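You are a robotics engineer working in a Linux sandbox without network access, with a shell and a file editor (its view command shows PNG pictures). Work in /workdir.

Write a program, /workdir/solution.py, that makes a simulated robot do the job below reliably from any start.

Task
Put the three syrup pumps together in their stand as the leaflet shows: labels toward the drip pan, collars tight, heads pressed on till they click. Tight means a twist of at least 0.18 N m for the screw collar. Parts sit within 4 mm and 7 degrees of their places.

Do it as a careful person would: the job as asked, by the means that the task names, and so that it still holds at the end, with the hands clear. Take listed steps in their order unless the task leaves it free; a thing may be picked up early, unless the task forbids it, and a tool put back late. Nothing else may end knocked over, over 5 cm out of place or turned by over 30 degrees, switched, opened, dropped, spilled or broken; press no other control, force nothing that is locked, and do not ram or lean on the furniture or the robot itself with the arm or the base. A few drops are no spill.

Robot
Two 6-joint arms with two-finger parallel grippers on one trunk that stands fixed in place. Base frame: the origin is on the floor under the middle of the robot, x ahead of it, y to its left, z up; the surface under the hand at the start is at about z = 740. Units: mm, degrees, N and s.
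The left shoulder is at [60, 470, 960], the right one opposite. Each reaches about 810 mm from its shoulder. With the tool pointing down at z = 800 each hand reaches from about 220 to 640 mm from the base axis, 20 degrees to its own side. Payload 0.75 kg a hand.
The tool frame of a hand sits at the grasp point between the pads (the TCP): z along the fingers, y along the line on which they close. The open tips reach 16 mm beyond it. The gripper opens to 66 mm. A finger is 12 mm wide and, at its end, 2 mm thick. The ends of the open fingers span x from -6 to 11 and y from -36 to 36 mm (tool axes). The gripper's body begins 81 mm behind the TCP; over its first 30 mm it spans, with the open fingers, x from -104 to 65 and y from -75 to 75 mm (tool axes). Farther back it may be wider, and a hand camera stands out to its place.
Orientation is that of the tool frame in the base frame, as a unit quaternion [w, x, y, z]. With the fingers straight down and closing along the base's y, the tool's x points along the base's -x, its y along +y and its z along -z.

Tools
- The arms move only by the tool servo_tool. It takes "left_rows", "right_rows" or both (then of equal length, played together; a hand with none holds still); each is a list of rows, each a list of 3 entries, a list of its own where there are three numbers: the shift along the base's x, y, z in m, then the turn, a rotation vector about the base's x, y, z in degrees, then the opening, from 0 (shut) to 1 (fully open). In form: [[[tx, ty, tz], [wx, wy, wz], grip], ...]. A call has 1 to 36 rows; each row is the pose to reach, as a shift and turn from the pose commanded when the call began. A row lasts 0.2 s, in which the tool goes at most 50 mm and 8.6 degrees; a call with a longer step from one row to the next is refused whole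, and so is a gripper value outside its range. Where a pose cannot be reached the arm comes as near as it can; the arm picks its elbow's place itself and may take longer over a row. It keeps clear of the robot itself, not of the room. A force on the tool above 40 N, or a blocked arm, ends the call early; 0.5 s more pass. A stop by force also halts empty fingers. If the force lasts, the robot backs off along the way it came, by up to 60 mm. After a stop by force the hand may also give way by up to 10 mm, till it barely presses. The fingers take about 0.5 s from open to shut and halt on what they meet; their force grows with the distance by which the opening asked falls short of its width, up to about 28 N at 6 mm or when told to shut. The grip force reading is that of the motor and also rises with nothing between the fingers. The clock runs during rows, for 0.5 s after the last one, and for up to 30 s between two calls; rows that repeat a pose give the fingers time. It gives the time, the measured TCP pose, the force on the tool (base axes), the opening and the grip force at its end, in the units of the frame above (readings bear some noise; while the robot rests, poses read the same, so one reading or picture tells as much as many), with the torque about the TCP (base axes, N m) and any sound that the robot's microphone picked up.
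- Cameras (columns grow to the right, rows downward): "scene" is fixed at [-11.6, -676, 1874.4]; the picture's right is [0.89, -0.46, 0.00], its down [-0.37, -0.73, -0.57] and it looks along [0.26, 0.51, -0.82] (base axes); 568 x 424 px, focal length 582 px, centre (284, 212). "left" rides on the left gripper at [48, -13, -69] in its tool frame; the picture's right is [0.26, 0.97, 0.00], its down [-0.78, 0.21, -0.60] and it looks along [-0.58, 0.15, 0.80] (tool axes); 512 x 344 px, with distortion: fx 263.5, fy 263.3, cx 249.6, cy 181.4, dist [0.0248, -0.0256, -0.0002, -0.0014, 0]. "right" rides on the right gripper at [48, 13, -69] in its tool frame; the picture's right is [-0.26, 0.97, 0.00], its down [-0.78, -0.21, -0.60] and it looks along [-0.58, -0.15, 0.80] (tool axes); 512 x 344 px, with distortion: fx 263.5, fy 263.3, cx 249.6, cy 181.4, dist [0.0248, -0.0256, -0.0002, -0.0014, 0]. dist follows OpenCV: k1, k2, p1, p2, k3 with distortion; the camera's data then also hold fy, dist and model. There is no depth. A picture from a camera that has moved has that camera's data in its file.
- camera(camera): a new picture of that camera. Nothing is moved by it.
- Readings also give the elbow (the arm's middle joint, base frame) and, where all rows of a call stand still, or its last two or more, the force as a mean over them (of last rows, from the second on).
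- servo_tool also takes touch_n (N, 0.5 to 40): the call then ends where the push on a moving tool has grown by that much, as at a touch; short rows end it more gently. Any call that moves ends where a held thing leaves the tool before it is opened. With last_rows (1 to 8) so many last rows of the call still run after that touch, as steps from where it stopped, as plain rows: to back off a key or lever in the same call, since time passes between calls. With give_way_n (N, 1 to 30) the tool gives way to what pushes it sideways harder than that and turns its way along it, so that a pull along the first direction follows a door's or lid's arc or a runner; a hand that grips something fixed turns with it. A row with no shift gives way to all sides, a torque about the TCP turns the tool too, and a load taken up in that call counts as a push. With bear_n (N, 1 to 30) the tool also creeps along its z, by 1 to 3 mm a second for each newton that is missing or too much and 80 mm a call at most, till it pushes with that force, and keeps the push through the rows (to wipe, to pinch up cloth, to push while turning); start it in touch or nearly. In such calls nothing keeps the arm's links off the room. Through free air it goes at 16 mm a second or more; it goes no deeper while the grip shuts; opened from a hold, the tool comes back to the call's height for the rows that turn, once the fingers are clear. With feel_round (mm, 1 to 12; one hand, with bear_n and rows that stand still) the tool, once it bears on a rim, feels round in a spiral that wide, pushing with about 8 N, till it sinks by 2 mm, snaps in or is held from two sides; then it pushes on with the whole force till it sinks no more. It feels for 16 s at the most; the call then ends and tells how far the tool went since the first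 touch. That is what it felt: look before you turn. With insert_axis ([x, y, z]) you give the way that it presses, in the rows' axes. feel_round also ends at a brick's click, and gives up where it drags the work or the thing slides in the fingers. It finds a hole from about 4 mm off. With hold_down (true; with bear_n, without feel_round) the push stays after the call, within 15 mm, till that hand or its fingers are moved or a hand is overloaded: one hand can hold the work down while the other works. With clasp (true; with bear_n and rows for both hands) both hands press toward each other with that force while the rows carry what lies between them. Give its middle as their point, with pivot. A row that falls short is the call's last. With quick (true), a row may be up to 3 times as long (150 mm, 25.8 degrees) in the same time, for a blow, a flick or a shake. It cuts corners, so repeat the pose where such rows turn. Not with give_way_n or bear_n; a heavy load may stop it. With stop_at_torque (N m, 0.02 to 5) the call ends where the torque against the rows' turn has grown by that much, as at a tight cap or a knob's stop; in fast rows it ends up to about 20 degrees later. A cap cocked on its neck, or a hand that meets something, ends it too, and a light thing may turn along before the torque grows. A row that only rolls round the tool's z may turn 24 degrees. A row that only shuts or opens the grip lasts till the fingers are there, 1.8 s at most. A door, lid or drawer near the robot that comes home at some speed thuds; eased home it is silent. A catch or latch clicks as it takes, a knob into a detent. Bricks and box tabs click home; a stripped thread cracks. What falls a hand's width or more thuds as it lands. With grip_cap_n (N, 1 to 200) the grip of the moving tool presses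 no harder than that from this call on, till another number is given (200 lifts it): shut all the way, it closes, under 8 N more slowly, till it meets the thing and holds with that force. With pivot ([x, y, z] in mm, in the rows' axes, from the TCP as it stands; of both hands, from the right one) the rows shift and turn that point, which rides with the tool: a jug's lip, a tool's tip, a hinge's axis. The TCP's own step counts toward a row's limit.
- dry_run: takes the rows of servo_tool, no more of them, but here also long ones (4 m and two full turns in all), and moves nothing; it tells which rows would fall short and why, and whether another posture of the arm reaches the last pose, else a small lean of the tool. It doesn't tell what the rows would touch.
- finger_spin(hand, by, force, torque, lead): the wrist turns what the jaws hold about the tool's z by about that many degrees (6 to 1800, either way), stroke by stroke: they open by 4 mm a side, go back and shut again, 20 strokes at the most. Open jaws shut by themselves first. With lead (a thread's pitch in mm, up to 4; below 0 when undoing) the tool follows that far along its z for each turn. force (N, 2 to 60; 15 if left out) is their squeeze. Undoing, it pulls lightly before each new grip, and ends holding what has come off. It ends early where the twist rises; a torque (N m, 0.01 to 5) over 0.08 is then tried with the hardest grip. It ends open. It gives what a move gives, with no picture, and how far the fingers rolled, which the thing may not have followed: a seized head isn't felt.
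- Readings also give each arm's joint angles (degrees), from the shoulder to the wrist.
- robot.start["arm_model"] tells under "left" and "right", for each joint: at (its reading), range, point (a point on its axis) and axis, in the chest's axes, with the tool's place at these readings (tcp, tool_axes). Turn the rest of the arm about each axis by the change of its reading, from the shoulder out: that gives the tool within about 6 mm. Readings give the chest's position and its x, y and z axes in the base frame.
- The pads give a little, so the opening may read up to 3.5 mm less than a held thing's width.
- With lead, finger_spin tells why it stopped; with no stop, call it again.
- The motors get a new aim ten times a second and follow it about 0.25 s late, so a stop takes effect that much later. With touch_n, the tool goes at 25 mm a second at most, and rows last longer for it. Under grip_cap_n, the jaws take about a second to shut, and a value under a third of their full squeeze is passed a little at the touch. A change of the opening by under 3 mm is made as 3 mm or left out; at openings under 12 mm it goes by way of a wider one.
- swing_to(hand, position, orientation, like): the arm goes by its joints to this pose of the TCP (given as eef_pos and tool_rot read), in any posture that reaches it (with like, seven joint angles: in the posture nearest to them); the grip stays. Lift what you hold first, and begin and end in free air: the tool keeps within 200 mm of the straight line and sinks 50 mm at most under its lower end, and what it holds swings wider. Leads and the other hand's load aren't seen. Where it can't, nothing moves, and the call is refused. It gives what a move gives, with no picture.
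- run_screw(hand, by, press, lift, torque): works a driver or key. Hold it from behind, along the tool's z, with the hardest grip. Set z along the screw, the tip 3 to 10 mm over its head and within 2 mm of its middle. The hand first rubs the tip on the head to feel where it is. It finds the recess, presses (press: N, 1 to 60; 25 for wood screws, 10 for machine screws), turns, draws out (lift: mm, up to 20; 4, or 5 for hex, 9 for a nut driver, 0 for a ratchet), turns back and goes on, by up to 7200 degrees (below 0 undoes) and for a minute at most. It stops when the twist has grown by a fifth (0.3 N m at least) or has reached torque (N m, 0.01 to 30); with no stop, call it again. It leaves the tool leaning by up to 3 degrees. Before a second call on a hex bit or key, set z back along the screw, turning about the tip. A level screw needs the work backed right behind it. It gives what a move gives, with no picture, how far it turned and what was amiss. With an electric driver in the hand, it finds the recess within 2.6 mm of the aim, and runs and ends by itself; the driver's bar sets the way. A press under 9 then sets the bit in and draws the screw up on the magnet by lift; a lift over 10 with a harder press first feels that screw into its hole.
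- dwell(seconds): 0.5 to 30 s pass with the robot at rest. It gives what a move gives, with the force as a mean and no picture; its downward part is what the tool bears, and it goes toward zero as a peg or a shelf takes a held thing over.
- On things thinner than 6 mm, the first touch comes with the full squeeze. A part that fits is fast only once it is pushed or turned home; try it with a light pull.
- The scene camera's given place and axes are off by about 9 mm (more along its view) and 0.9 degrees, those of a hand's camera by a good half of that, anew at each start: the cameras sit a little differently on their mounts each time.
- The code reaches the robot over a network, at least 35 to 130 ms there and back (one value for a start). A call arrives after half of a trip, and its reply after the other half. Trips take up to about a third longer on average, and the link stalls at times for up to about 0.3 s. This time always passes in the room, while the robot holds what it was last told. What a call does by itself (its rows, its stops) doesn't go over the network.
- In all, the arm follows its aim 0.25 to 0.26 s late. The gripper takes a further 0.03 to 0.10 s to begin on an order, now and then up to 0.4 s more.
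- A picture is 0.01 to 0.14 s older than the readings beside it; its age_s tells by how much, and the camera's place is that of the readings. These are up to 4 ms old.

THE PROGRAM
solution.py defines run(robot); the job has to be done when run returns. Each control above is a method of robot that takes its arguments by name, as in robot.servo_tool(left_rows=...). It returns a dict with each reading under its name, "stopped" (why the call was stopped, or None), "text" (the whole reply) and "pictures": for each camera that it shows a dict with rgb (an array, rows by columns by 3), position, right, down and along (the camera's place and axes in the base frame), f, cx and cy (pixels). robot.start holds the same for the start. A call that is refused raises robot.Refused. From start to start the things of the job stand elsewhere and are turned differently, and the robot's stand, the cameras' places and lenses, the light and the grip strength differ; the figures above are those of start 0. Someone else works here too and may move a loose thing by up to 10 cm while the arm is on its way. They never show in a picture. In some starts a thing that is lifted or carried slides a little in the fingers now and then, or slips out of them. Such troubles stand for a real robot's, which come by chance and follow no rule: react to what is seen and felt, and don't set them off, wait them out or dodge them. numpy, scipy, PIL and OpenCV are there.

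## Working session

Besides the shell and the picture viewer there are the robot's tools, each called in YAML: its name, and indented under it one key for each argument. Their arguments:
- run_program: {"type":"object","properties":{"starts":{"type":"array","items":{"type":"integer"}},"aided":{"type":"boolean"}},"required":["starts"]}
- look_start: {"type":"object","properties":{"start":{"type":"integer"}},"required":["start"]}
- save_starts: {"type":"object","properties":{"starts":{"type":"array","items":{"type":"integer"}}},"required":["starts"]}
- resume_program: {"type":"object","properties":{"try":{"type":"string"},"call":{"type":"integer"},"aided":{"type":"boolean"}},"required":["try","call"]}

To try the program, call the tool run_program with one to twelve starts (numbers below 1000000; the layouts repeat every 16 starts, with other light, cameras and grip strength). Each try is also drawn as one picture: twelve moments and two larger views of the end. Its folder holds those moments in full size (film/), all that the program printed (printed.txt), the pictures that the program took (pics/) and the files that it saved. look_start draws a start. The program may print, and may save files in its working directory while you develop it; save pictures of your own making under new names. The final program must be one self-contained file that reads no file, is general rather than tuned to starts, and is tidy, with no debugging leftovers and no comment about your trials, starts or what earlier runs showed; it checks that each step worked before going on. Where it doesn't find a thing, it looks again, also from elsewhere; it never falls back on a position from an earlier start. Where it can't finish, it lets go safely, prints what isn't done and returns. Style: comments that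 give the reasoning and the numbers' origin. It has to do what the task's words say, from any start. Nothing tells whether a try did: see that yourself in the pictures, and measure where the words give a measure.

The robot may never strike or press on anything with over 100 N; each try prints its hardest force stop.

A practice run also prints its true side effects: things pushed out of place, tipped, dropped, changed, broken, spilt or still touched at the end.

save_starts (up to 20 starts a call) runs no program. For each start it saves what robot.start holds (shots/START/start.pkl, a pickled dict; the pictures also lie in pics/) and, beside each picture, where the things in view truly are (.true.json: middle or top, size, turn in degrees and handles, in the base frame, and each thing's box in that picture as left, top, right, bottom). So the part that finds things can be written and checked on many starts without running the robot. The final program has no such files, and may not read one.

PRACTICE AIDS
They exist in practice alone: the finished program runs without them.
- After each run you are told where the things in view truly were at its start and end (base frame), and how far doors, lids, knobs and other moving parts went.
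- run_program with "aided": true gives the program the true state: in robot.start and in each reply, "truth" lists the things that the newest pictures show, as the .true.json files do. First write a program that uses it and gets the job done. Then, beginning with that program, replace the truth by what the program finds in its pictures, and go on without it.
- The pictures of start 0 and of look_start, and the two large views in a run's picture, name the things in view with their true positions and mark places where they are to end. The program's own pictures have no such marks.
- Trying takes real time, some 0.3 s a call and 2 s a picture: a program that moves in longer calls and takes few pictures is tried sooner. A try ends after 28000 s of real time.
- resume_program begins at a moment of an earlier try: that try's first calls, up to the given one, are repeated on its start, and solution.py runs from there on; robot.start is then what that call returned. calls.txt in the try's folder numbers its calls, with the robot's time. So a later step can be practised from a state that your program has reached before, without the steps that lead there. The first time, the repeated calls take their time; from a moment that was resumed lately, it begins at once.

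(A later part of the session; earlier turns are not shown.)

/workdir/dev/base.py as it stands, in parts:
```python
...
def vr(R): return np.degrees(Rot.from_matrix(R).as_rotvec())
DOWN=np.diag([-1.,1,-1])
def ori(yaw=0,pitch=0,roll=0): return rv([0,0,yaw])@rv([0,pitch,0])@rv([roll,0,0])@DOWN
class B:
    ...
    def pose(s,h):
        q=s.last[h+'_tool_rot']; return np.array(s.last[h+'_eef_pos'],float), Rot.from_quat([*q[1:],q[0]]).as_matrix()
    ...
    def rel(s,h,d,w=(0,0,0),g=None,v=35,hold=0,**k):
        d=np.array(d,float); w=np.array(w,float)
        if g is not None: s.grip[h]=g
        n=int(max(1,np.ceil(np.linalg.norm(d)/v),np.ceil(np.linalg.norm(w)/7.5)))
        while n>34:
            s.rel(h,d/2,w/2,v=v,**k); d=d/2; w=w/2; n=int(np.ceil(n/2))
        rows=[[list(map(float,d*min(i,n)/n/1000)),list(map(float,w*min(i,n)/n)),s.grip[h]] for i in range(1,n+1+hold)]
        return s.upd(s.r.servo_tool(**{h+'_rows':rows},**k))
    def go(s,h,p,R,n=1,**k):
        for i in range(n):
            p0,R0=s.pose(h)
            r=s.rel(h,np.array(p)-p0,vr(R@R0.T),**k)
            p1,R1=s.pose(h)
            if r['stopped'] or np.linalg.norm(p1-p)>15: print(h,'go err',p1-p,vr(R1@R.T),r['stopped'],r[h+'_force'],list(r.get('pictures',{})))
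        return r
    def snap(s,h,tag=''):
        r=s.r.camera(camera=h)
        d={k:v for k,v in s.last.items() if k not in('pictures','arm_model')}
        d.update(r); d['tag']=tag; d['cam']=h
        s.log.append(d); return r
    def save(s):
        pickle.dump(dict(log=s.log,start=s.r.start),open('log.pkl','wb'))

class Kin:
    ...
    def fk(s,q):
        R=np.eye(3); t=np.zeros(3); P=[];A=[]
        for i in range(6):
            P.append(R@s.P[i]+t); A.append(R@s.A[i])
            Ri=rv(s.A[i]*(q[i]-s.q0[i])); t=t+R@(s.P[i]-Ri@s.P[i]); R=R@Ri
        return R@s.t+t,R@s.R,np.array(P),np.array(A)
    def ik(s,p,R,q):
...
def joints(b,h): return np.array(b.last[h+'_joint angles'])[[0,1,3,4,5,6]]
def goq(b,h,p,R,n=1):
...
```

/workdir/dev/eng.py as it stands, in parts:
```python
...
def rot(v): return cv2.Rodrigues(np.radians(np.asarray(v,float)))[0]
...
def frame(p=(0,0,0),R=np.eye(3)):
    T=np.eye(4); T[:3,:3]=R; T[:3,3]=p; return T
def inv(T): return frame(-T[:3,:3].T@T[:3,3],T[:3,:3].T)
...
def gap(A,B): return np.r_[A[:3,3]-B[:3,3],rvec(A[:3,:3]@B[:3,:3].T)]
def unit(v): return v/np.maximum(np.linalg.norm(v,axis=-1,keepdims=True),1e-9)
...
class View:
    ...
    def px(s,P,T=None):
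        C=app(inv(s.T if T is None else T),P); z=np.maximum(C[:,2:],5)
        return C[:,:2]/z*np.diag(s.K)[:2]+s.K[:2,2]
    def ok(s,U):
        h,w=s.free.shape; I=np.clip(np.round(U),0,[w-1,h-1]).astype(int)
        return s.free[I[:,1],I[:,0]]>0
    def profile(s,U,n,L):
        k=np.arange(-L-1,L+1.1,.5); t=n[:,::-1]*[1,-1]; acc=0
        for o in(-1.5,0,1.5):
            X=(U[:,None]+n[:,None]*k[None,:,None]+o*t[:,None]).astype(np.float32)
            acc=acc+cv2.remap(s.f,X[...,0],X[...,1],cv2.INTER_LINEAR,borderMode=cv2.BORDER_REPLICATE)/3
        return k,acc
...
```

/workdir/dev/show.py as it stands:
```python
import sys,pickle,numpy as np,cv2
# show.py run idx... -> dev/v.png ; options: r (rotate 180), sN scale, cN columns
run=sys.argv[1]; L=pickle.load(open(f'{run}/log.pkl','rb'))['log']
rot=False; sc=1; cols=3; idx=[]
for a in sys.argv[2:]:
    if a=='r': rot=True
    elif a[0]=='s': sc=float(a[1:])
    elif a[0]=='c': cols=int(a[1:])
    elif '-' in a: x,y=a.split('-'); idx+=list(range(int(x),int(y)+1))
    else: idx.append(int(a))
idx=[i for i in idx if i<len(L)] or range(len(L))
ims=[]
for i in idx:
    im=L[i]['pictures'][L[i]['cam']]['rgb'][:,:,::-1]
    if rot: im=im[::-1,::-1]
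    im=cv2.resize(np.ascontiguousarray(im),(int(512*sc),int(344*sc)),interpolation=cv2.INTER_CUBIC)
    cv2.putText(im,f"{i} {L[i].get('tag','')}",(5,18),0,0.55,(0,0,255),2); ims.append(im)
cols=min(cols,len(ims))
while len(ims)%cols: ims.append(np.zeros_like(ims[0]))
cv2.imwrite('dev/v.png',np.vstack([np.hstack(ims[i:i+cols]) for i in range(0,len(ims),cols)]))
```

View /workdir/dev/v.png

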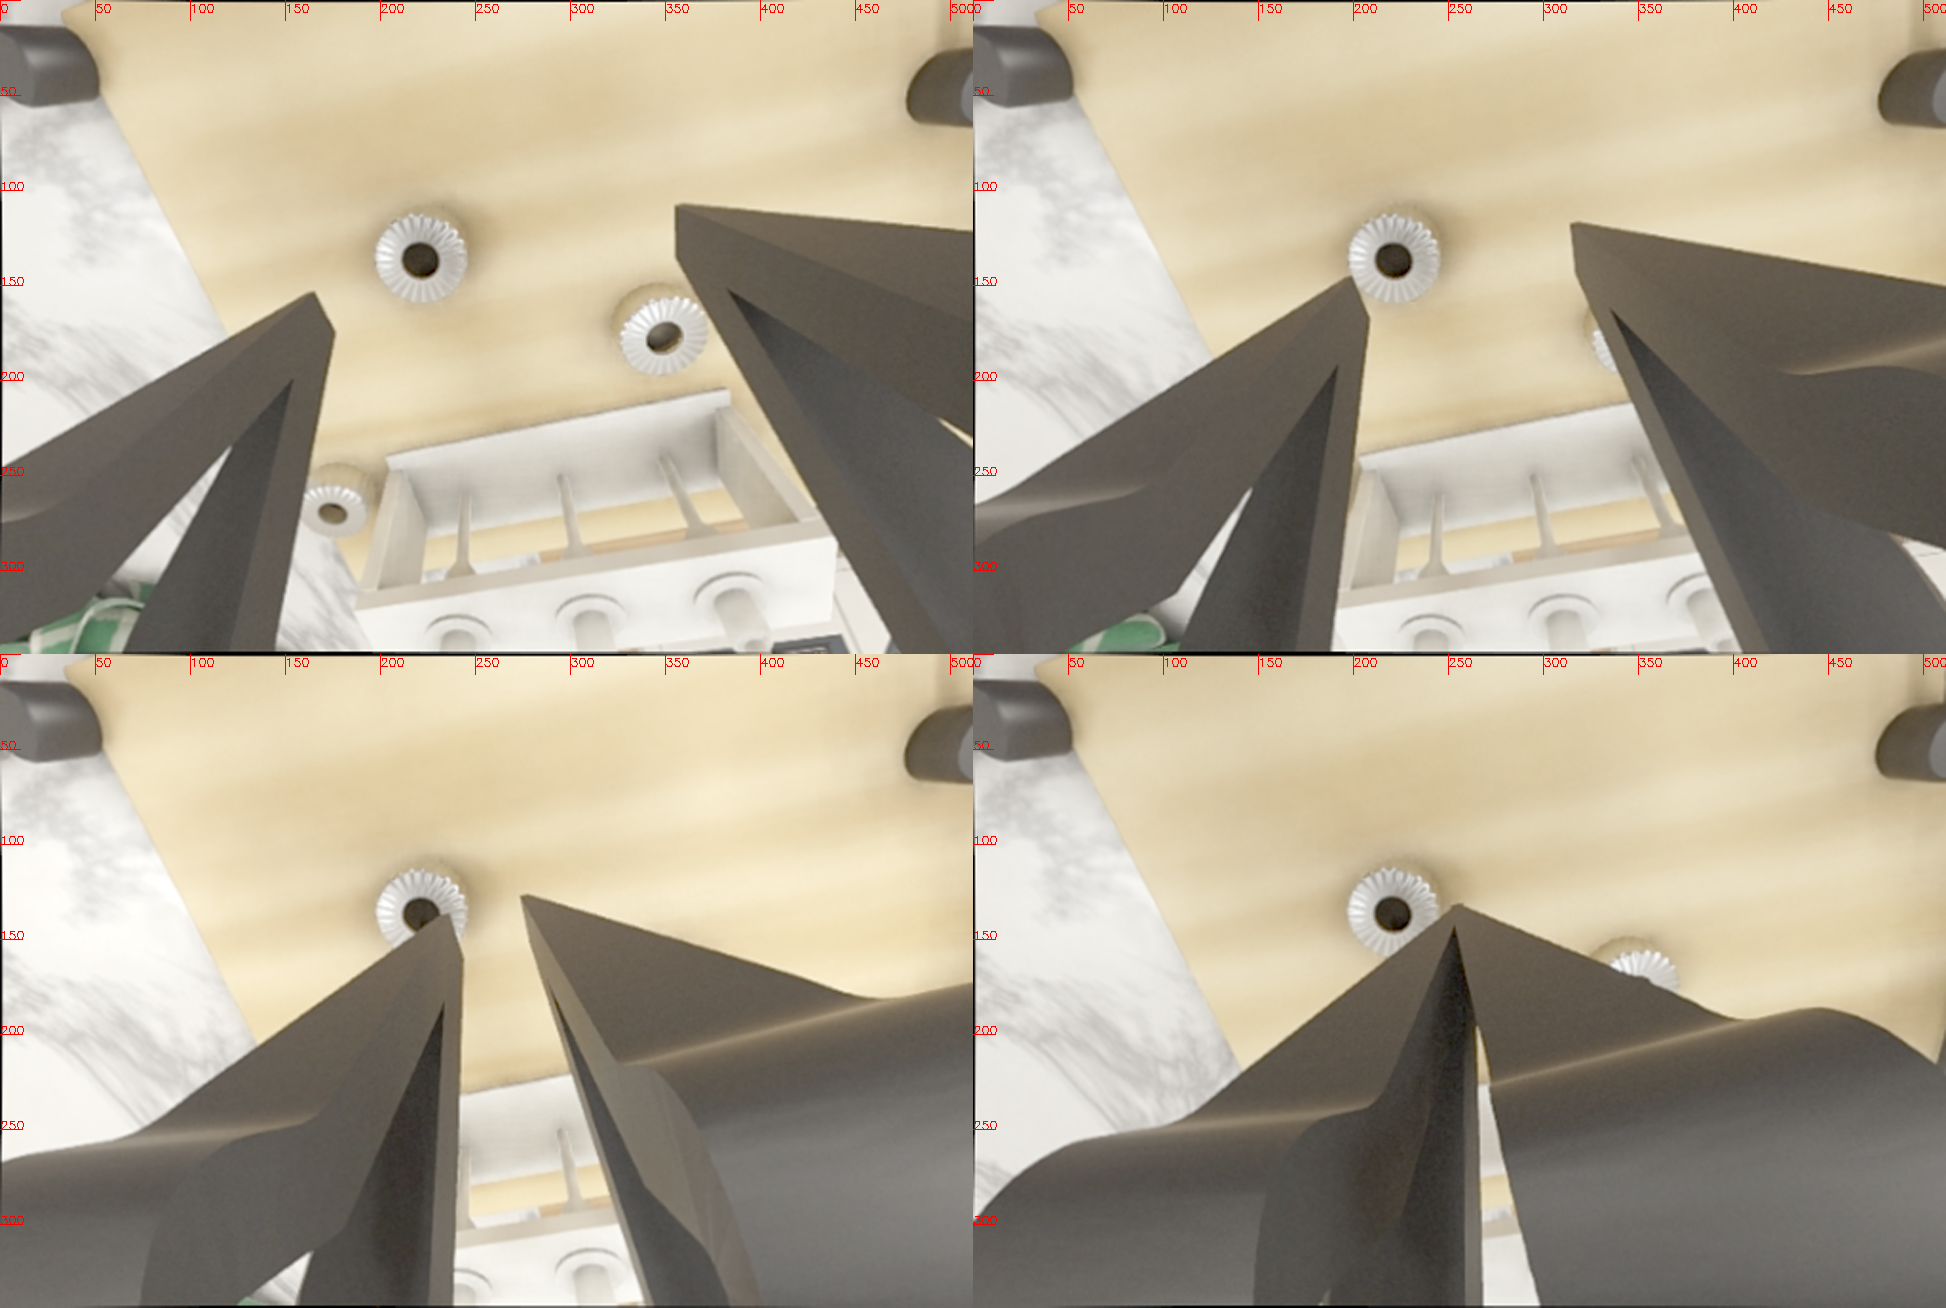

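```bash
cd /workdir; cat > dev/t9.py <<'E'
import sys; sys.path.insert(0,'dev')
from eng import *
from scipy.optimize import least_squares
def nominal(st,h):
    m=st['arm_model'][h]; Tt=frame(np.array(m['tcp'])+st['chest position'],Rot.from_matrix(np.array(m['tool_axes']).T).as_matrix())
    return inv(Tt)@View(st['pictures'][h]).T
kin={(1,'left'):None}
def pred(x,d):
    q,t,R,P,A,T0=d[:6]; M=np.eye(4)
    for j in range(6): Rj=rot(A[j]*x[j]); M=M@frame(P[j]-Rj@P[j],Rj)
    M[:3,3]+=x[12:15]
    return M@T0@frame(x[6:9],rot(x[9:12]))
cams=[]
for s in (1,6,8):
    o=pickle.load(open(f'dev/cal{s}.pkl','rb')); D=pickle.load(open(f'runs/006_start{s}/log.pkl','rb'))
    for h in o:
        f=lambda x: np.r_[(np.array([gap(d[1],pred(x,d[0])) for d in o[h][:23]])*[1,1,1,4,4,4]).ravel(),x[:6]*.1,x[6:9]*.05,x[9:12]*.5,x[12:]*.1]
        x=least_squares(f,np.zeros(15),loss='soft_l1').x; N=nominal(D['start'],h); print(s,h,x,N[:3,3])
        V=[(View(l['pictures'][h]),l[h+'_gripper_width']) for l in D['log'] if l['cam']==h][:22:3]
        cams.append(dict(N=N,d=x[6:12].copy(),d0=x[6:12].copy(),sg=np.array([.7,.7,1.5,.1,.1,.1]),V=V))
print(N)
D=pickle.load(open('runs/005_start0/log.pkl','rb'))
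d=np.array([-3.37,-1.5,3.67,.07,-.08,-.1]); cams.append(dict(N=nominal(D['start'],'right'),d=d.copy(),d0=d,sg=np.array([2,2,3,.2,.2,.2]),V=[(View(l['pictures']['right']),l['right_gripper_width']) for l in D['log'][:5]]))
def pts(p,w,g):
    xa,xb,zt,t0,kx,ky,kb,ki,y0=p; y=w/2+y0; u=np.linspace(.1,.9,8)[:,None]; Ls=np.linspace(1.5,40,24)[:,None]
    E=[np.array([xa,y,zt])*u+np.array([xb,y,zt])*(1-u), np.array([xa,y+t0,zt])+Ls*[kx,ky,-1], np.array([xb,y,zt])+Ls*1.5*[-kb,ki,-1]]
    return np.vstack(E)*[1,g,1], np.vstack([np.gradient(e,axis=0) for e in E])*[1,g,1]
p=np.array([6,-6,16,2,.33,.25,.25,0,0.])
def camT(c,d): return c['N']@frame(d[:3],rot(d[3:]))
for sig in (12,10,8,6,4,3,2,1.5,1,1,1):
    obs=[]
    for ci,c in enumerate(cams):
        for v,w in c['V']:
            for g in(-1,1):
                P,T=pts(p,w,g); Tc=camT(c,c['d']); U=v.px(P,Tc); t=unit(v.px(P+T*.1,Tc)-U); n=t[:,::-1]*[1,-1]
                inside=v.px(np.array([[0,g*(w/2+2),0.]]),Tc)+0*U; inside[8:]=v.px(P[8:]*[0,1,1]+[0,0,0]+np.r_[np.tile([0,-g*1,0],(24,1)),np.tile([0,g*4,0],(24,1))],Tc)
                n*=-np.sign(((inside-U)*n).sum(1))[:,None]
                k,a=v.profile(U,n,int(2*sig+2)); a=a.mean(2); gr=(a[:,3:]-a[:,:-3]); k=(k[3:]+k[:-3])/2
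                sc=gr*(a[:,:-3]<90)/(1+(k/sig/1.5)**2); j=np.clip(sc.argmax(1),1,len(k)-2); i=np.arange(len(U))
                off=k[j]+np.clip(.25*(gr[i,j+1]-gr[i,j-1])/np.maximum(2*gr[i,j]-gr[i,j+1]-gr[i,j-1],1e-6),-.5,.5)
                m=v.ok(U)&(gr[i,j]>20); obs.append((ci,v,w,g,m,n[m],(U+n*off[:,None])[m]))
    def f(x):
        r=[((v.px(pts(x[:9],w,g)[0][m],camT(cams[ci],x[9+6*ci:15+6*ci]))-U)*n).sum(1)*.4 for ci,v,w,g,m,n,U in obs]
        return np.r_[np.concatenate(r),np.concatenate([(x[9+6*i:15+6*i]-c['d0'])/c['sg'] for i,c in enumerate(cams)]),(x[:9]-p)*.05]
    r=least_squares(f,np.r_[p,np.concatenate([c['d'] for c in cams])],loss='soft_l1',f_scale=sig*.3,max_nfev=4); p=r.x[:9]
    for i,c in enumerate(cams): c['d']=r.x[9+6*i:15+6*i]
    print(sig,np.round(p,3).tolist(),np.median(np.abs(r.fun))/.4)
for c in cams: print(c['d']-c['d0'])
E
time python3 dev/t9.py
```

```text
1 left [  0.73  -0.12   0.25  -2.86   1.18   0.53  -0.4    4.42 -16.79  -0.67   0.03   0.02   3.5   -3.83  -1.96] [ 46.61 -12.72 -67.98]
1 right [-0.01 -0.41  0.11  0.56 -0.34  0.99  0.62  4.3   1.63  0.08  0.33  0.26  0.55 -1.68 -1.97] [ 47.91  13.23 -70.12]
6 left [-0.28 -0.29  0.45  0.45  1.11  0.42 -1.32 -3.18 -3.14  0.14  0.03  0.03  4.06 -1.22  1.07] [ 47.98 -13.13 -69.34]
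6 right [-0.71 -0.1   0.17  2.49 -1.28 -1.84 -2.83  0.11 11.72 -0.24  0.35  0.22 -4.02 -3.71  0.25] [ 47.38  12.91 -70.01]
8 left [ 0.73 -0.32  0.5  -1.67 -1.26  1.28 -3.24 -0.23  6.55 -0.49  0.12  0.06 -1.52 -1.61 -0.41] [ 46.98 -12.64 -69.66]
8 right [-1.32 -0.66 -0.27  4.13  3.44 -0.6   0.2  -2.2   0.85 -0.23 -0.26  0.03  9.69 -3.65 -4.86] [ 48.15  13.06 -69.81]
[[ -0.25  -0.78  -0.58  48.15]
 [  0.97  -0.2   -0.15  13.06]
 [  0.    -0.6    0.8  -69.81]
 [  0.     0.     0.     1.  ]]
12 [6.0, -6.0, 16.0, 2.0, 0.33, 0.25, 0.25, 0.0, 0.0] 5.436216220259673
10 [6.0, -6.0, 16.0, 2.0, 0.33, 0.25, 0.25, 0.0, 0.0] 5.308651460334663
8 [6.0, -6.0, 16.0, 2.0, 0.33, 0.25, 0.25, 0.0, 0.0] 5.122354850172986
6 [6.0, -6.0, 16.0, 2.0, 0.33, 0.25, 0.25, 0.0, 0.0] 4.7870663739740875
4 [6.0, -6.0, 16.0, 2.0, 0.33, 0.25, 0.25, 0.0, 0.0] 4.207061741501088
3 [6.84, -5.71, 16.224, 2.242, 0.175, 0.626, -0.197, -0.084, 1.008] 1.0400324955608826
2 [6.84, -5.71, 16.224, 2.242, 0.175, 0.626, -0.197, -0.084, 1.008] 1.588274955749515
1.5 [6.84, -5.71, 16.224, 2.242, 0.175, 0.626, -0.197, -0.084, 1.008] 1.54482689499856
1 [6.84, -5.71, 16.224, 2.242, 0.175, 0.626, -0.197, -0.084, 1.008] 1.250000000000014
1 [6.84, -5.71, 16.224, 2.242, 0.175, 0.626, -0.197, -0.084, 1.008] 1.250000000000014
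1 [6.84, -5.71, 16.224, 2.242, 0.175, 0.626, -0.197, -0.084, 1.008] 1.250000000000014
[-0.03  0.12  0.07 -0.22 -0.05  0.  ]
[ 0.04  0.44  0.16 -0.51  0.01  0.11]
[-0.07  0.29  0.09 -0.39 -0.11  0.04]
[ 0.06 -0.11  0.01  0.04  0.09  0.02]
[-0.1   0.01  0.02 -0.07 -0.14  0.02]
[-0.03 -0.11  0.01  0.03 -0.01  0.05]
[ 0.02  0.37  0.11 -0.46  0.01 -0.01]
real	0m12.652s
user	0m13.692s
sys	0m0.674s
```

```bash
cd /workdir; cat > dev/t10.py <<'E'
import sys; sys.path.insert(0,'dev')
from eng import *
def toolT(l,h):
    q=l[h+'_tool_rot']; return frame(l[h+'_eef_pos'],Rot.from_quat([*q[1:],q[0]]).as_matrix())
for s in (1,6,8):
    D=pickle.load(open(f'runs/006_start{s}/log.pkl','rb'))
    for h in('left','right'):
        N=np.array([inv(toolT(l,h))@View(l['pictures'][h]).T for l in D['log'] if l['cam']==h][:22]); print(s,h,N[:,:3,3].mean(0),N[:,:3,3].std(0),np.round(np.degrees(Rot.from_matrix(N[:,:3,:3]).mean().as_rotvec()),3).tolist())
for s in range(16):
    st=pickle.load(open(f'shots/{s}/start.pkl','rb'))
    print(s,[((inv(toolT(st,h))@View(st['pictures'][h]).T)[:3,3].round(1).tolist(),st['pictures'][h]['f'],st['pictures'][h]['cx'],st['pictures'][h]['cy']) for h in('left','right')],st['arm_model']['left']['point'][1],st['chest position'],st['right_eef_pos'],st['left_eef_pos'])
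E
python3 dev/t10.py
```

```text
1 left [ 46.45 -12.25 -67.87] [0.41 0.49 0.26] [-31.083, -24.015, 72.419]
1 right [ 47.21  12.96 -69.97] [0.39 0.33 0.31] [-25.661, -33.192, 100.801]
6 left [ 47.52 -12.85 -69.54] [0.25 0.41 0.21] [-31.215, -24.062, 72.479]
6 right [ 47.19  12.67 -70.14] [0.23 0.41 0.21] [-25.581, -33.452, 100.831]
8 left [ 47.59 -12.42 -69.46] [0.5  0.34 0.24] [-31.128, -23.996, 72.368]
8 right [ 47.65  13.03 -70.12] [0.39 0.37 0.26] [-25.668, -33.32, 100.756]
0 [([47.6, -12.9, -69.6], 263.5, 249.6, 181.4), ([48.0, 13.4, -70.0], 263.5, 249.6, 181.4)] [60.0, 470.0, 0.0] [0.1, 0.0, 960.1] [320.3, -149.8, 1040.2] [331.9, 121.9, 1046.5]
1 [([46.7, -12.9, -67.9], 263.5, 249.6, 181.4), ([47.8, 13.2, -70.2], 263.5, 249.6, 181.4)] [60.0, 470.0, 0.0] [-0.0, 0.0, 960.0] [309.3, -170.9, 1072.0] [328.5, 130.9, 1002.0]
2 [([47.5, -12.5, -69.6], 263.5, 249.6, 181.4), ([48.0, 13.0, -70.1], 263.5, 249.6, 181.4)] [60.0, 470.0, 0.0] [-0.2, 0.1, 960.0] [327.8, -131.2, 1040.0] [363.7, 206.7, 1022.0]
3 [([47.7, -12.9, -69.5], 263.5, 249.6, 181.4), ([47.9, 13.0, -69.9], 263.5, 249.6, 181.4)] [60.0, 470.0, 0.0] [-0.1, -0.1, 959.9] [406.9, -278.2, 1012.8] [340.7, 95.0, 1036.4]
4 [([48.4, -13.3, -69.5], 263.5, 249.6, 181.4), ([47.4, 13.1, -70.0], 263.5, 249.6, 181.4)] [60.0, 470.0, 0.0] [-0.1, -0.0, 959.9] [313.1, -729.4, 1021.3] [338.0, 103.0, 1010.3]
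5 [([47.2, -12.5, -69.5], 263.5, 249.6, 181.4), ([47.8, 13.3, -69.8], 263.5, 249.6, 181.4)] [60.0, 470.0, 0.0] [0.0, -0.1, 960.0] [296.6, -193.4, 1093.7] [334.5, 114.1, 1033.0]
6 [([47.7, -13.0, -69.4], 263.5, 249.6, 181.4), ([47.4, 13.0, -70.2], 263.5, 249.6, 181.4)] [60.0, 470.0, 0.0] [0.1, 0.2, 960.1] [387.5, -153.1, 961.6] [275.4, 88.6, 1062.8]
7 [([48.6, -12.7, -69.5], 263.5, 249.6, 181.4), ([47.5, 12.3, -70.1], 263.5, 249.6, 181.4)] [60.0, 470.0, 0.0] [-0.1, 0.0, 960.1] [400.9, -284.4, 1046.5] [340.9, 95.2, 1003.3]
8 [([47.3, -12.7, -69.7], 263.5, 249.6, 181.4), ([48.2, 13.2, -69.9], 263.5, 249.6, 181.4)] [60.0, 470.0, 0.0] [-0.2, -0.0, 960.0] [302.0, -185.1, 1088.8] [279.6, 74.7, 1055.2]
9 [([47.5, -12.4, -69.6], 263.5, 249.6, 181.4), ([48.2, 12.5, -70.2], 263.5, 249.6, 181.4)] [60.0, 470.0, 0.0] [-0.1, -0.2, 959.9] [400.1, -266.2, 1015.1] [275.4, 90.4, 1061.6]
10 [([48.1, -13.1, -69.1], 263.5, 249.6, 181.4), ([47.4, 13.3, -70.2], 263.5, 249.6, 181.4)] [60.0, 470.0, 0.0] [0.0, -0.0, 960.3] [318.0, -154.6, 1043.1] [336.6, 108.5, 1048.8]
11 [([47.9, -13.3, -69.5], 263.5, 249.6, 181.4), ([47.5, 13.1, -70.3], 263.5, 249.6, 181.4)] [60.0, 470.0, 0.0] [0.0, -0.1, 959.9] [439.7, -284.9, 1008.0] [332.4, 118.9, 986.5]
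12 [([47.2, -13.0, -69.4], 263.5, 249.6, 181.4), ([47.8, 13.3, -70.3], 263.5, 249.6, 181.4)] [60.0, 470.0, 0.0] [-0.1, -0.1, 959.9] [323.4, -142.0, 1027.5] [312.7, 165.2, 1035.1]
13 [([48.2, -12.7, -69.3], 263.5, 249.6, 181.4), ([47.1, 12.8, -70.0], 263.5, 249.6, 181.4)] [60.0, 470.0, 0.0] [-0.0, 0.0, 960.1] [340.0, -90.4, 985.8] [357.4, 217.2, 1031.8]
14 [([48.1, -12.2, -69.5], 263.5, 249.6, 181.4), ([48.3, 12.1, -70.2], 263.5, 249.6, 181.4)] [60.0, 470.0, 0.0] [0.0, 0.0, 960.0] [323.3, -142.3, 1008.0] [340.0, 96.5, 1029.8]
15 [([48.3, -12.8, -68.9], 263.5, 249.6, 181.4), ([47.4, 12.3, -70.0], 263.5, 249.6, 181.4)] [60.0, 470.0, 0.0] [0.1, -0.0, 959.9] [312.3, -165.5, 1039.4] [341.9, 87.1, 998.1]
```

```bash
cd /workdir; python3 - <<'E'
s=open('dev/t9.py').read()
s=s.replace('''def nominal(st,h):
    m=st['arm_model'][h]; Tt=frame(np.array(m['tcp'])+st['chest position'],Rot.from_matrix(np.array(m['tool_axes']).T).as_matrix())
    return inv(Tt)@View(st['pictures'][h]).T''','''def toolT(l,h):
    q=l[h+'_tool_rot']; return frame(l[h+'_eef_pos'],Rot.from_quat([*q[1:],q[0]]).as_matrix())
def nominal(D,h):
    N=np.array([inv(toolT(l,h))@View(l['pictures'][h]).T for l in D['log'] if l['cam']==h][:22]); return frame(N[:,:3,3].mean(0),Rot.from_matrix(N[:,:3,:3]).mean().as_matrix())''').replace("nominal(D['start'],","nominal(D,")
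s=s.replace("p=np.array([6,-6,16,2,.33,.25,.25,0,0.])","p=np.array([6.5,-6,16,2,.3,.4,.1,0,0.])").replace("max_nfev=4","max_nfev=25,x_scale='jac'").replace("(12,10,8,6,4,3,2,1.5,1,1,1)","(25,20,12,8,4,2,1.5,1,1)")
s+='''
ims=[]
for c,k in((cams[0],0),(cams[3],0),(cams[6],2),(cams[6],4)):
    v,w=c['V'][k]; im=cv2.resize((255*(v.rgb[:,:,::-1]/255.)**.6).astype(np.uint8),None,fx=1.5,fy=1.5)
    for g in(-1,1):
        for u in v.px(pts(p,w,g)[0],camT(c,c['d'])): cv2.circle(im,tuple(int(x) for x in (u+.5)*1.5),1,(0,0,255),-1)
    ims.append(im)
cv2.imwrite('dev/v.png',np.vstack([np.hstack(ims[:2]),np.hstack(ims[2:])]))
'''
open('dev/t9.py','w').write(s)
E
time python3 dev/t9.py | tail -16
```

```text
25 [8.021, -3.01, 16.074, 2.529, 0.181, 0.512, 0.309, 0.086, 0.056] 1.0146048595886847
20 [7.45, -2.447, 15.611, 4.339, 0.204, 0.405, 0.348, 0.103, -0.167] 0.7604462149991428
12 [7.856, -2.124, 14.879, 2.952, 0.198, 0.438, 0.355, 0.102, -0.103] 0.3966875552368186
8 [7.893, -1.901, 14.764, 2.59, 0.202, 0.426, 0.353, 0.097, -0.014] 0.2050394345647528
4 [7.906, -1.854, 14.615, 2.467, 0.204, 0.424, 0.353, 0.095, 0.037] 0.11883098766495408
2 [7.914, -1.865, 14.642, 2.405, 0.205, 0.423, 0.352, 0.095, 0.065] 0.10032010884748706
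1.5 [7.929, -1.84, 14.655, 2.416, 0.205, 0.422, 0.352, 0.095, 0.061] 0.09812089945441457
1 [7.969, -1.802, 14.659, 2.415, 0.205, 0.422, 0.352, 0.095, 0.052] 0.08916839989406238
1 [7.967, -1.805, 14.658, 2.416, 0.205, 0.422, 0.352, 0.095, 0.051] 0.09016168234042894
[-0.09 -0.33  1.23  0.04  0.01  0.04]
[-1.08  0.21 -0.46 -0.2  -0.02 -0.05]
[-0.55  0.26 -0.56  0.04 -0.    0.11]
[ 0.02 -0.74  0.21 -0.02 -0.01 -0.01]
[-0.27  0.46 -0.59 -0.02  0.08 -0.17]
[-0.2  -0.96  0.89 -0.02 -0.21  0.12]
[-0.44  1.59 -0.17  0.05  0.02 -0.09]
real	0m29.027s
user	0m33.032s
sys	0m0.667s
```

View /workdir/dev/v.png

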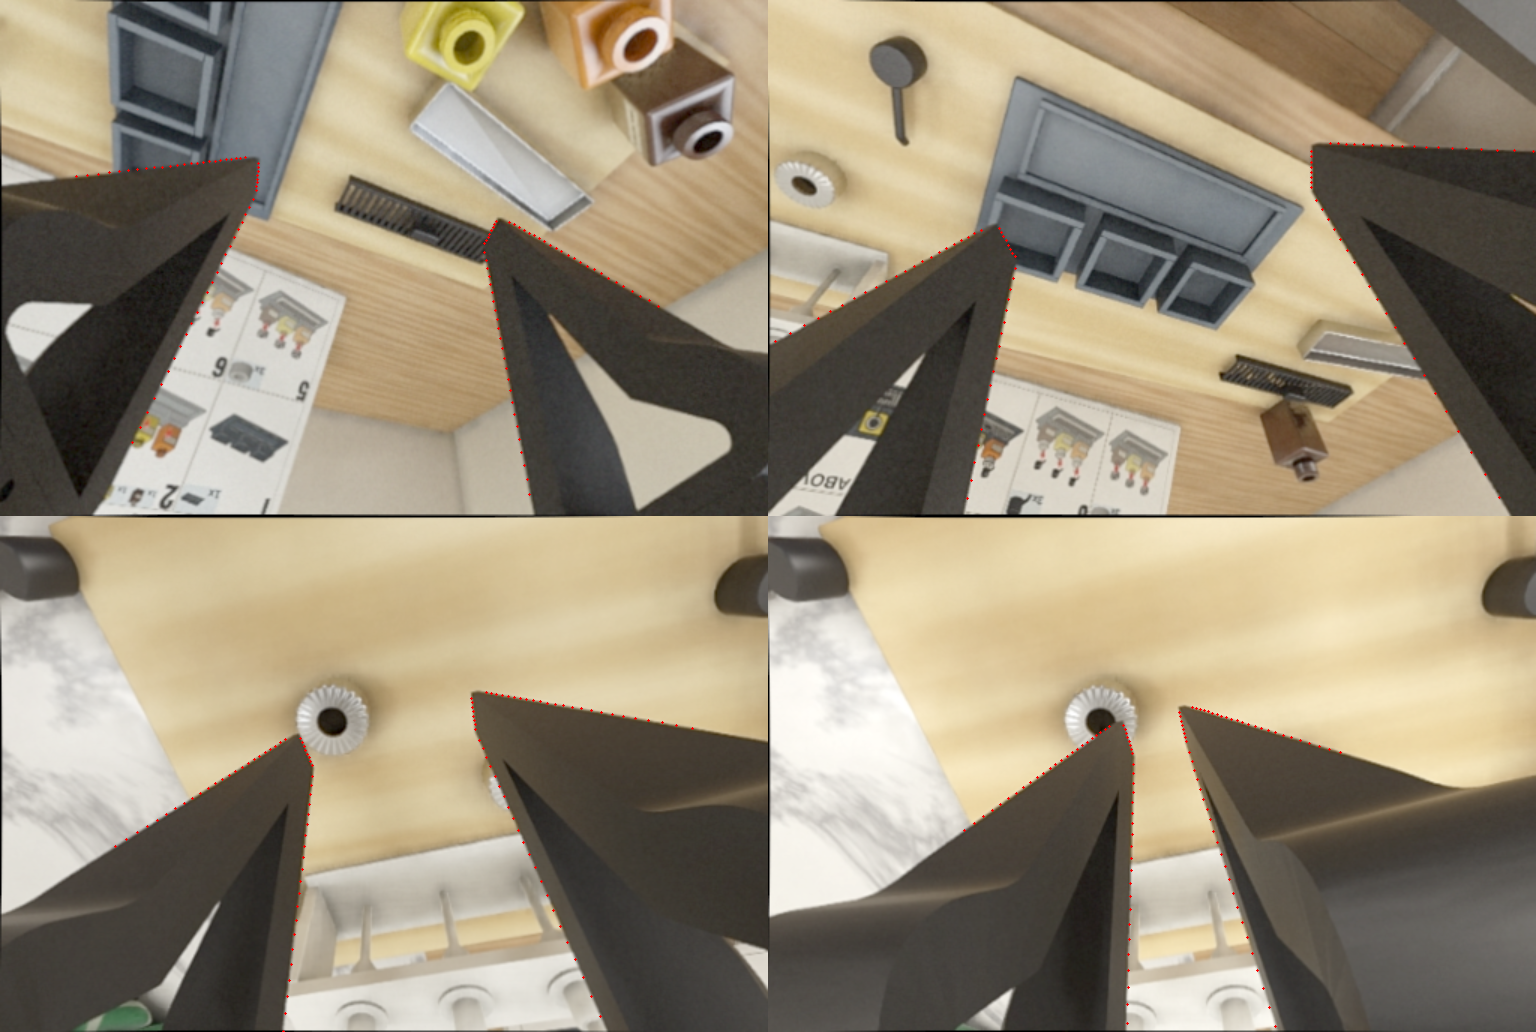

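```bash
cd /workdir; cat dev/base.py > solution.py; cat >> solution.py <<'E'
def run(robot):
    b=B(robot); h='left'
    b.go('right',[330,-400,1040],ori(0),1)
    def tr(tag):
        r=b.snap('scene',tag); print(tag,[(t['centre'],t['yaw'],t['tilt']) for t in r['truth'] if 'stand' in t['name']],b.pose(h)[0],b.last[h+'_force'],b.last[h+'_gripper_width'],b.last[h+'_finger_force'])
    goq(b,h,np.array([380,70,860.]),ori(-90),2); b.rel(h,[0,0,0],g=.55,hold=2); b.snap(h)
    b.go(h,[380,70,783],ori(-90),3,v=15); b.snap(h); tr('down')
    b.rel(h,[0,0,0],g=0,hold=4); tr('shut')
    b.rel(h,[0,0,45],v=10); tr('lifted'); b.snap(h)
    b.rel(h,[20,-80,0],[0,0,40],v=10); tr('moved'); b.snap(h)
    r=b.rel(h,[0,0,-50],v=5,touch_n=6); print(r['text']); tr('set')
    b.rel(h,[0,0,0],g=.5,hold=3); b.rel(h,[0,0,120]); tr('end')
    b.go(h,[330,300,1000],ori(-45))
    # side views of the hand
    goq(b,'right',np.array([400,-100,880.]),ori(0),2)
    goq(b,'left',np.array([330,90,900.]),ori(-75,-55),2); b.snap('left')
    b.go('right',[400,-100,880],ori(90),2); b.snap('left')
    b.save()
E
```

```text
(no output)
```

run_program:
  starts: [6]
  aided: true

```text
start 6: the program ran to its end; ended at 36 s after 34 calls; force stops 0; side effects: none; picture: runs/007_start6/film.png
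truly, at the start (base frame, mm): pump stand middle [380.0, 70.0, 767.0], turned -90.0 degrees; honey bottle middle [340.0, 452.0, 795.0], turned -11.0 degrees; pump middle [520.0, -145.0, 812.0], turned -90.0 degrees; mustard bottle middle [302.0, 335.0, 795.0], turned -13.0 degrees; pump middle [520.0, -195.0, 812.0], turned -90.0 degrees; molasses bottle middle [575.0, 383.0, 795.0], turned 83.0 degrees; pump middle [520.0, -245.0, 812.0], turned -90.0 degrees; drip pan middle [423.0, 397.0, 760.0], turned 98.0 degrees; drip grate middle [515.0, 340.0, 764.0], turned -90.0 degrees; screw collar middle [436.0, -161.0, 759.0], turned -109.0 degrees; pump head middle [501.0, -47.0, 761.0], turned 144.0 degrees; screw collar middle [415.0, -241.0, 759.0], turned 93.0 degrees; pump head middle [350.0, -110.0, 761.0], turned 99.0 degrees; screw collar middle [436.0, -301.0, 759.0], turned -72.0 degrees; pump head middle [301.0, -280.0, 761.0], turned 111.0 degrees; pump drainer middle [520.0, -195.0, 792.0], turned -90.0 degrees
truly, at the end (base frame, mm): pump stand middle [402.0, -7.0, 779.0], turned -49.0 degrees; honey bottle middle [340.0, 452.0, 795.0], turned -11.0 degrees; pump middle [520.0, -145.0, 812.0], turned -90.0 degrees; mustard bottle middle [302.0, 335.0, 795.0], turned -13.0 degrees; pump middle [520.0, -195.0, 812.0], turned -90.0 degrees; molasses bottle middle [575.0, 383.0, 795.0], turned 83.0 degrees; pump middle [520.0, -245.0, 812.0], turned -90.0 degrees; drip pan middle [423.0, 397.0, 760.0], turned 98.0 degrees; drip grate middle [515.0, 340.0, 764.0], turned -90.0 degrees; screw collar middle [436.0, -161.0, 759.0], turned -109.0 degrees; pump head middle [504.0, -51.0, 761.0], turned 144.0 degrees; screw collar middle [415.0, -241.0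, 759.0], turned 93.0 degrees; pump head middle [350.0, -110.0, 761.0], turned 99.0 degrees; screw collar middle [436.0, -301.0, 759.0], turned -72.0 degrees; pump head middle [301.0, -280.0, 761.0], turned 111.0 degrees; pump drainer middle [520.0, -195.0, 792.0], turned -90.0 degrees
down [([380.0, 70.0, 767.0], -90.0, 0)] [375.4  72.3 779.4] [-5.3, 5.8, 1.1] 35.9 0.0
shut [([378.0, 70.0, 767.0], -90.0, 0)] [377.5  72.6 779.5] [-4.6, 7.0, -0.1] 5.9 30.9
lifted [([368.0, 82.0, 775.0], -89.0, 5)] [368.   83.8 787.7] [3.3, -3.2, -18.0] 5.9 30.7
moved [([399.0, -3.0, 793.0], -49.0, 1)] [394.6  -1.9 805.4] [-7.4, 12.3, -9.2] 5.9 30.9
time_s: 18.9
left_eef_pos: [397.0, -5.9, 795.6]
left_tool_rot: [-0.012, 0.424, 0.905, 0.007]
left_force: [3.6, -3.1, -5.3]
left_moment: [-0.15, -0.22, -0.05]
left_gripper_width: 5.9
left_finger_force: 31.0
left_joint angles: [54.7, 62.3, 0.0, 37.6, 0.0, 81.8, 4.5]
left_elbow: [229.1, 231.0, 1047.0]
right_eef_pos: [330.3, -398.8, 1044.6]
right_tool_rot: [0.0, 0.003, 1.0, 0.004]
right_force: [0.3, -0.3, -0.7]
right_moment: [-0.02, 0.06, -0.02]
right_gripper_width: 65.9
right_finger_force: 0.1
right_joint angles: [14.4, -15.0, 0.0, 109.0, 0.5, 85.9, 14.7]
right_elbow: [41.2, -474.9, 1265.1]
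left joints allow a turn about the tool's z of: [180.0, -170.0]
chest position: [0.2, 0.2, 960.1]
chest axes: [[1.0, 0.0, -0.0001], [0.0, 1.0, 0.0], [0.0001, 0.0, 1.0]]
stopped in row 5 (left hand): the force on the tool changed by as much as was asked; the commanded pose now lies on the row's line, as far along as the tool got
set [([402.0, -7.0, 784.0], -49.0, 3)] [397.   -5.9 795.6] [3.6, -3.1, -5.3] 5.9 31.0
end [([402.0, -7.0, 779.0], -49.0, 6)] [399.4  -9.4 896.1] [-0.7, 0.2, 0.3] 32.8 0.2
```

```bash
cd /workdir; python3 dev/show.py runs/007_start6 r 0 1 4 10 11 9 c3 s1.2
```

```text
(no output)
```

View /workdir/dev/v.png

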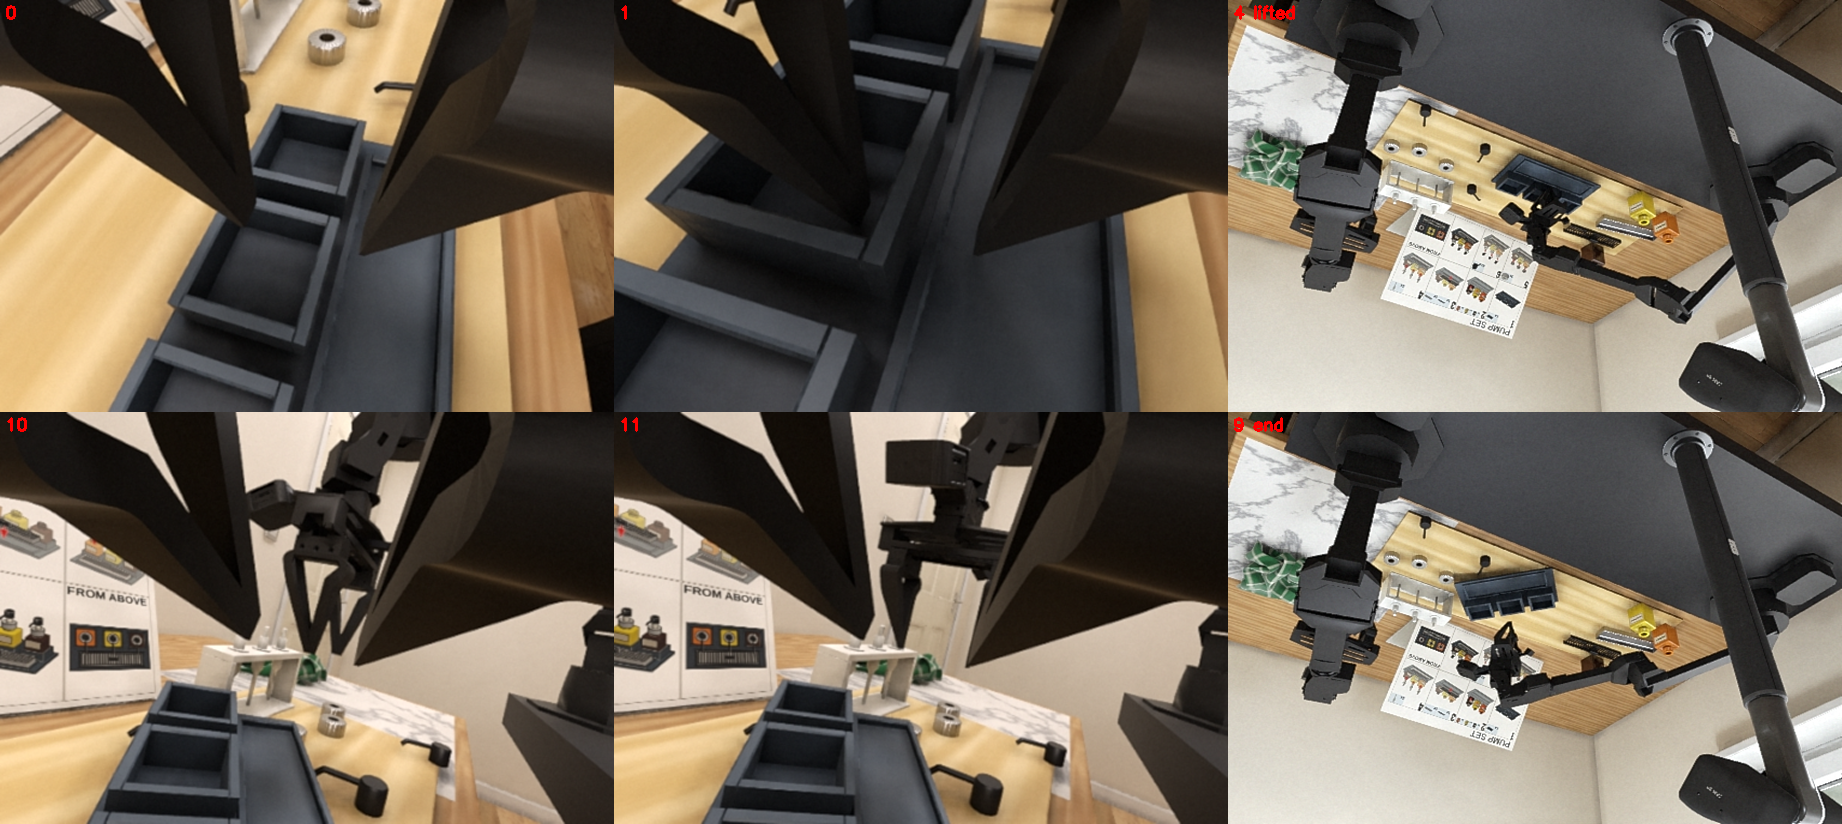

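```bash
cd /workdir; cat dev/base.py > solution.py; cat >> solution.py <<'E'
def run(robot):
    b=B(robot); h='right'; out={}
    k=Kin(robot.start['arm_model'][h],np.array(robot.start['chest position']))
    b.go('left',[330,400,1040],ori(0),1)
    def jrel(dq,**kw):
        t,R0,P,A=k.fk(joints(b,h)); J=np.vstack([np.cross(A,t-P).T*np.pi/180,A.T]); e=J@dq
        b.rel(h,e[:3],e[3:],**kw)
    def qq():
        return k.ik(*b.pose(h),joints(b,h))
    for name,p in(('far',[430,-90,900]),('near',[330,-330,880])):
        goq(b,h,np.array(p,float),ori(40),1); jrel(np.ones(6)*-3); jrel(np.ones(6)*3)
        c=np.zeros(6); q0=joints(b,h); rec=[]
        for s in [1]*4+[-1]*14+[1]*14:
            jrel(np.ones(6)*.3*s); c+=.3*s; rec.append(np.r_[c[0],c-(joints(b,h)-q0),b.last[h+'_force']])
        rec=np.array(rec); print(name,q0); print(np.array2string(rec[:,:7].T,precision=1,max_line_width=250))
    # press on the table with shut fingers
    B_=[t for t in robot.start['truth'] if t['name']=='pump stand'][0]['centre']
    goq(b,h,np.array([430,-480,860.]),ori(0),1); b.rel(h,[0,0,0],g=0,hold=3); b.go(h,[430,-480,790],ori(0),1)
    for i in range(12):
        r=b.rel(h,[0,0,-8],v=4); print(i,b.pose(h)[0],vr(b.pose(h)[1]@DOWN.T),r[h+'_force'],r[h+'_moment'],joints(b,h),r['stopped'])
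        if r['stopped'] or r[h+'_force'][2]>30: break
    for i in range(6):
        r=b.rel(h,[0,0,12],v=4); print(i,b.pose(h)[0],vr(b.pose(h)[1]@DOWN.T),r[h+'_force'],r[h+'_moment'],joints(b,h),r['stopped'])
    b.rel(h,[0,0,80])
E
```

```text
(no output)
```

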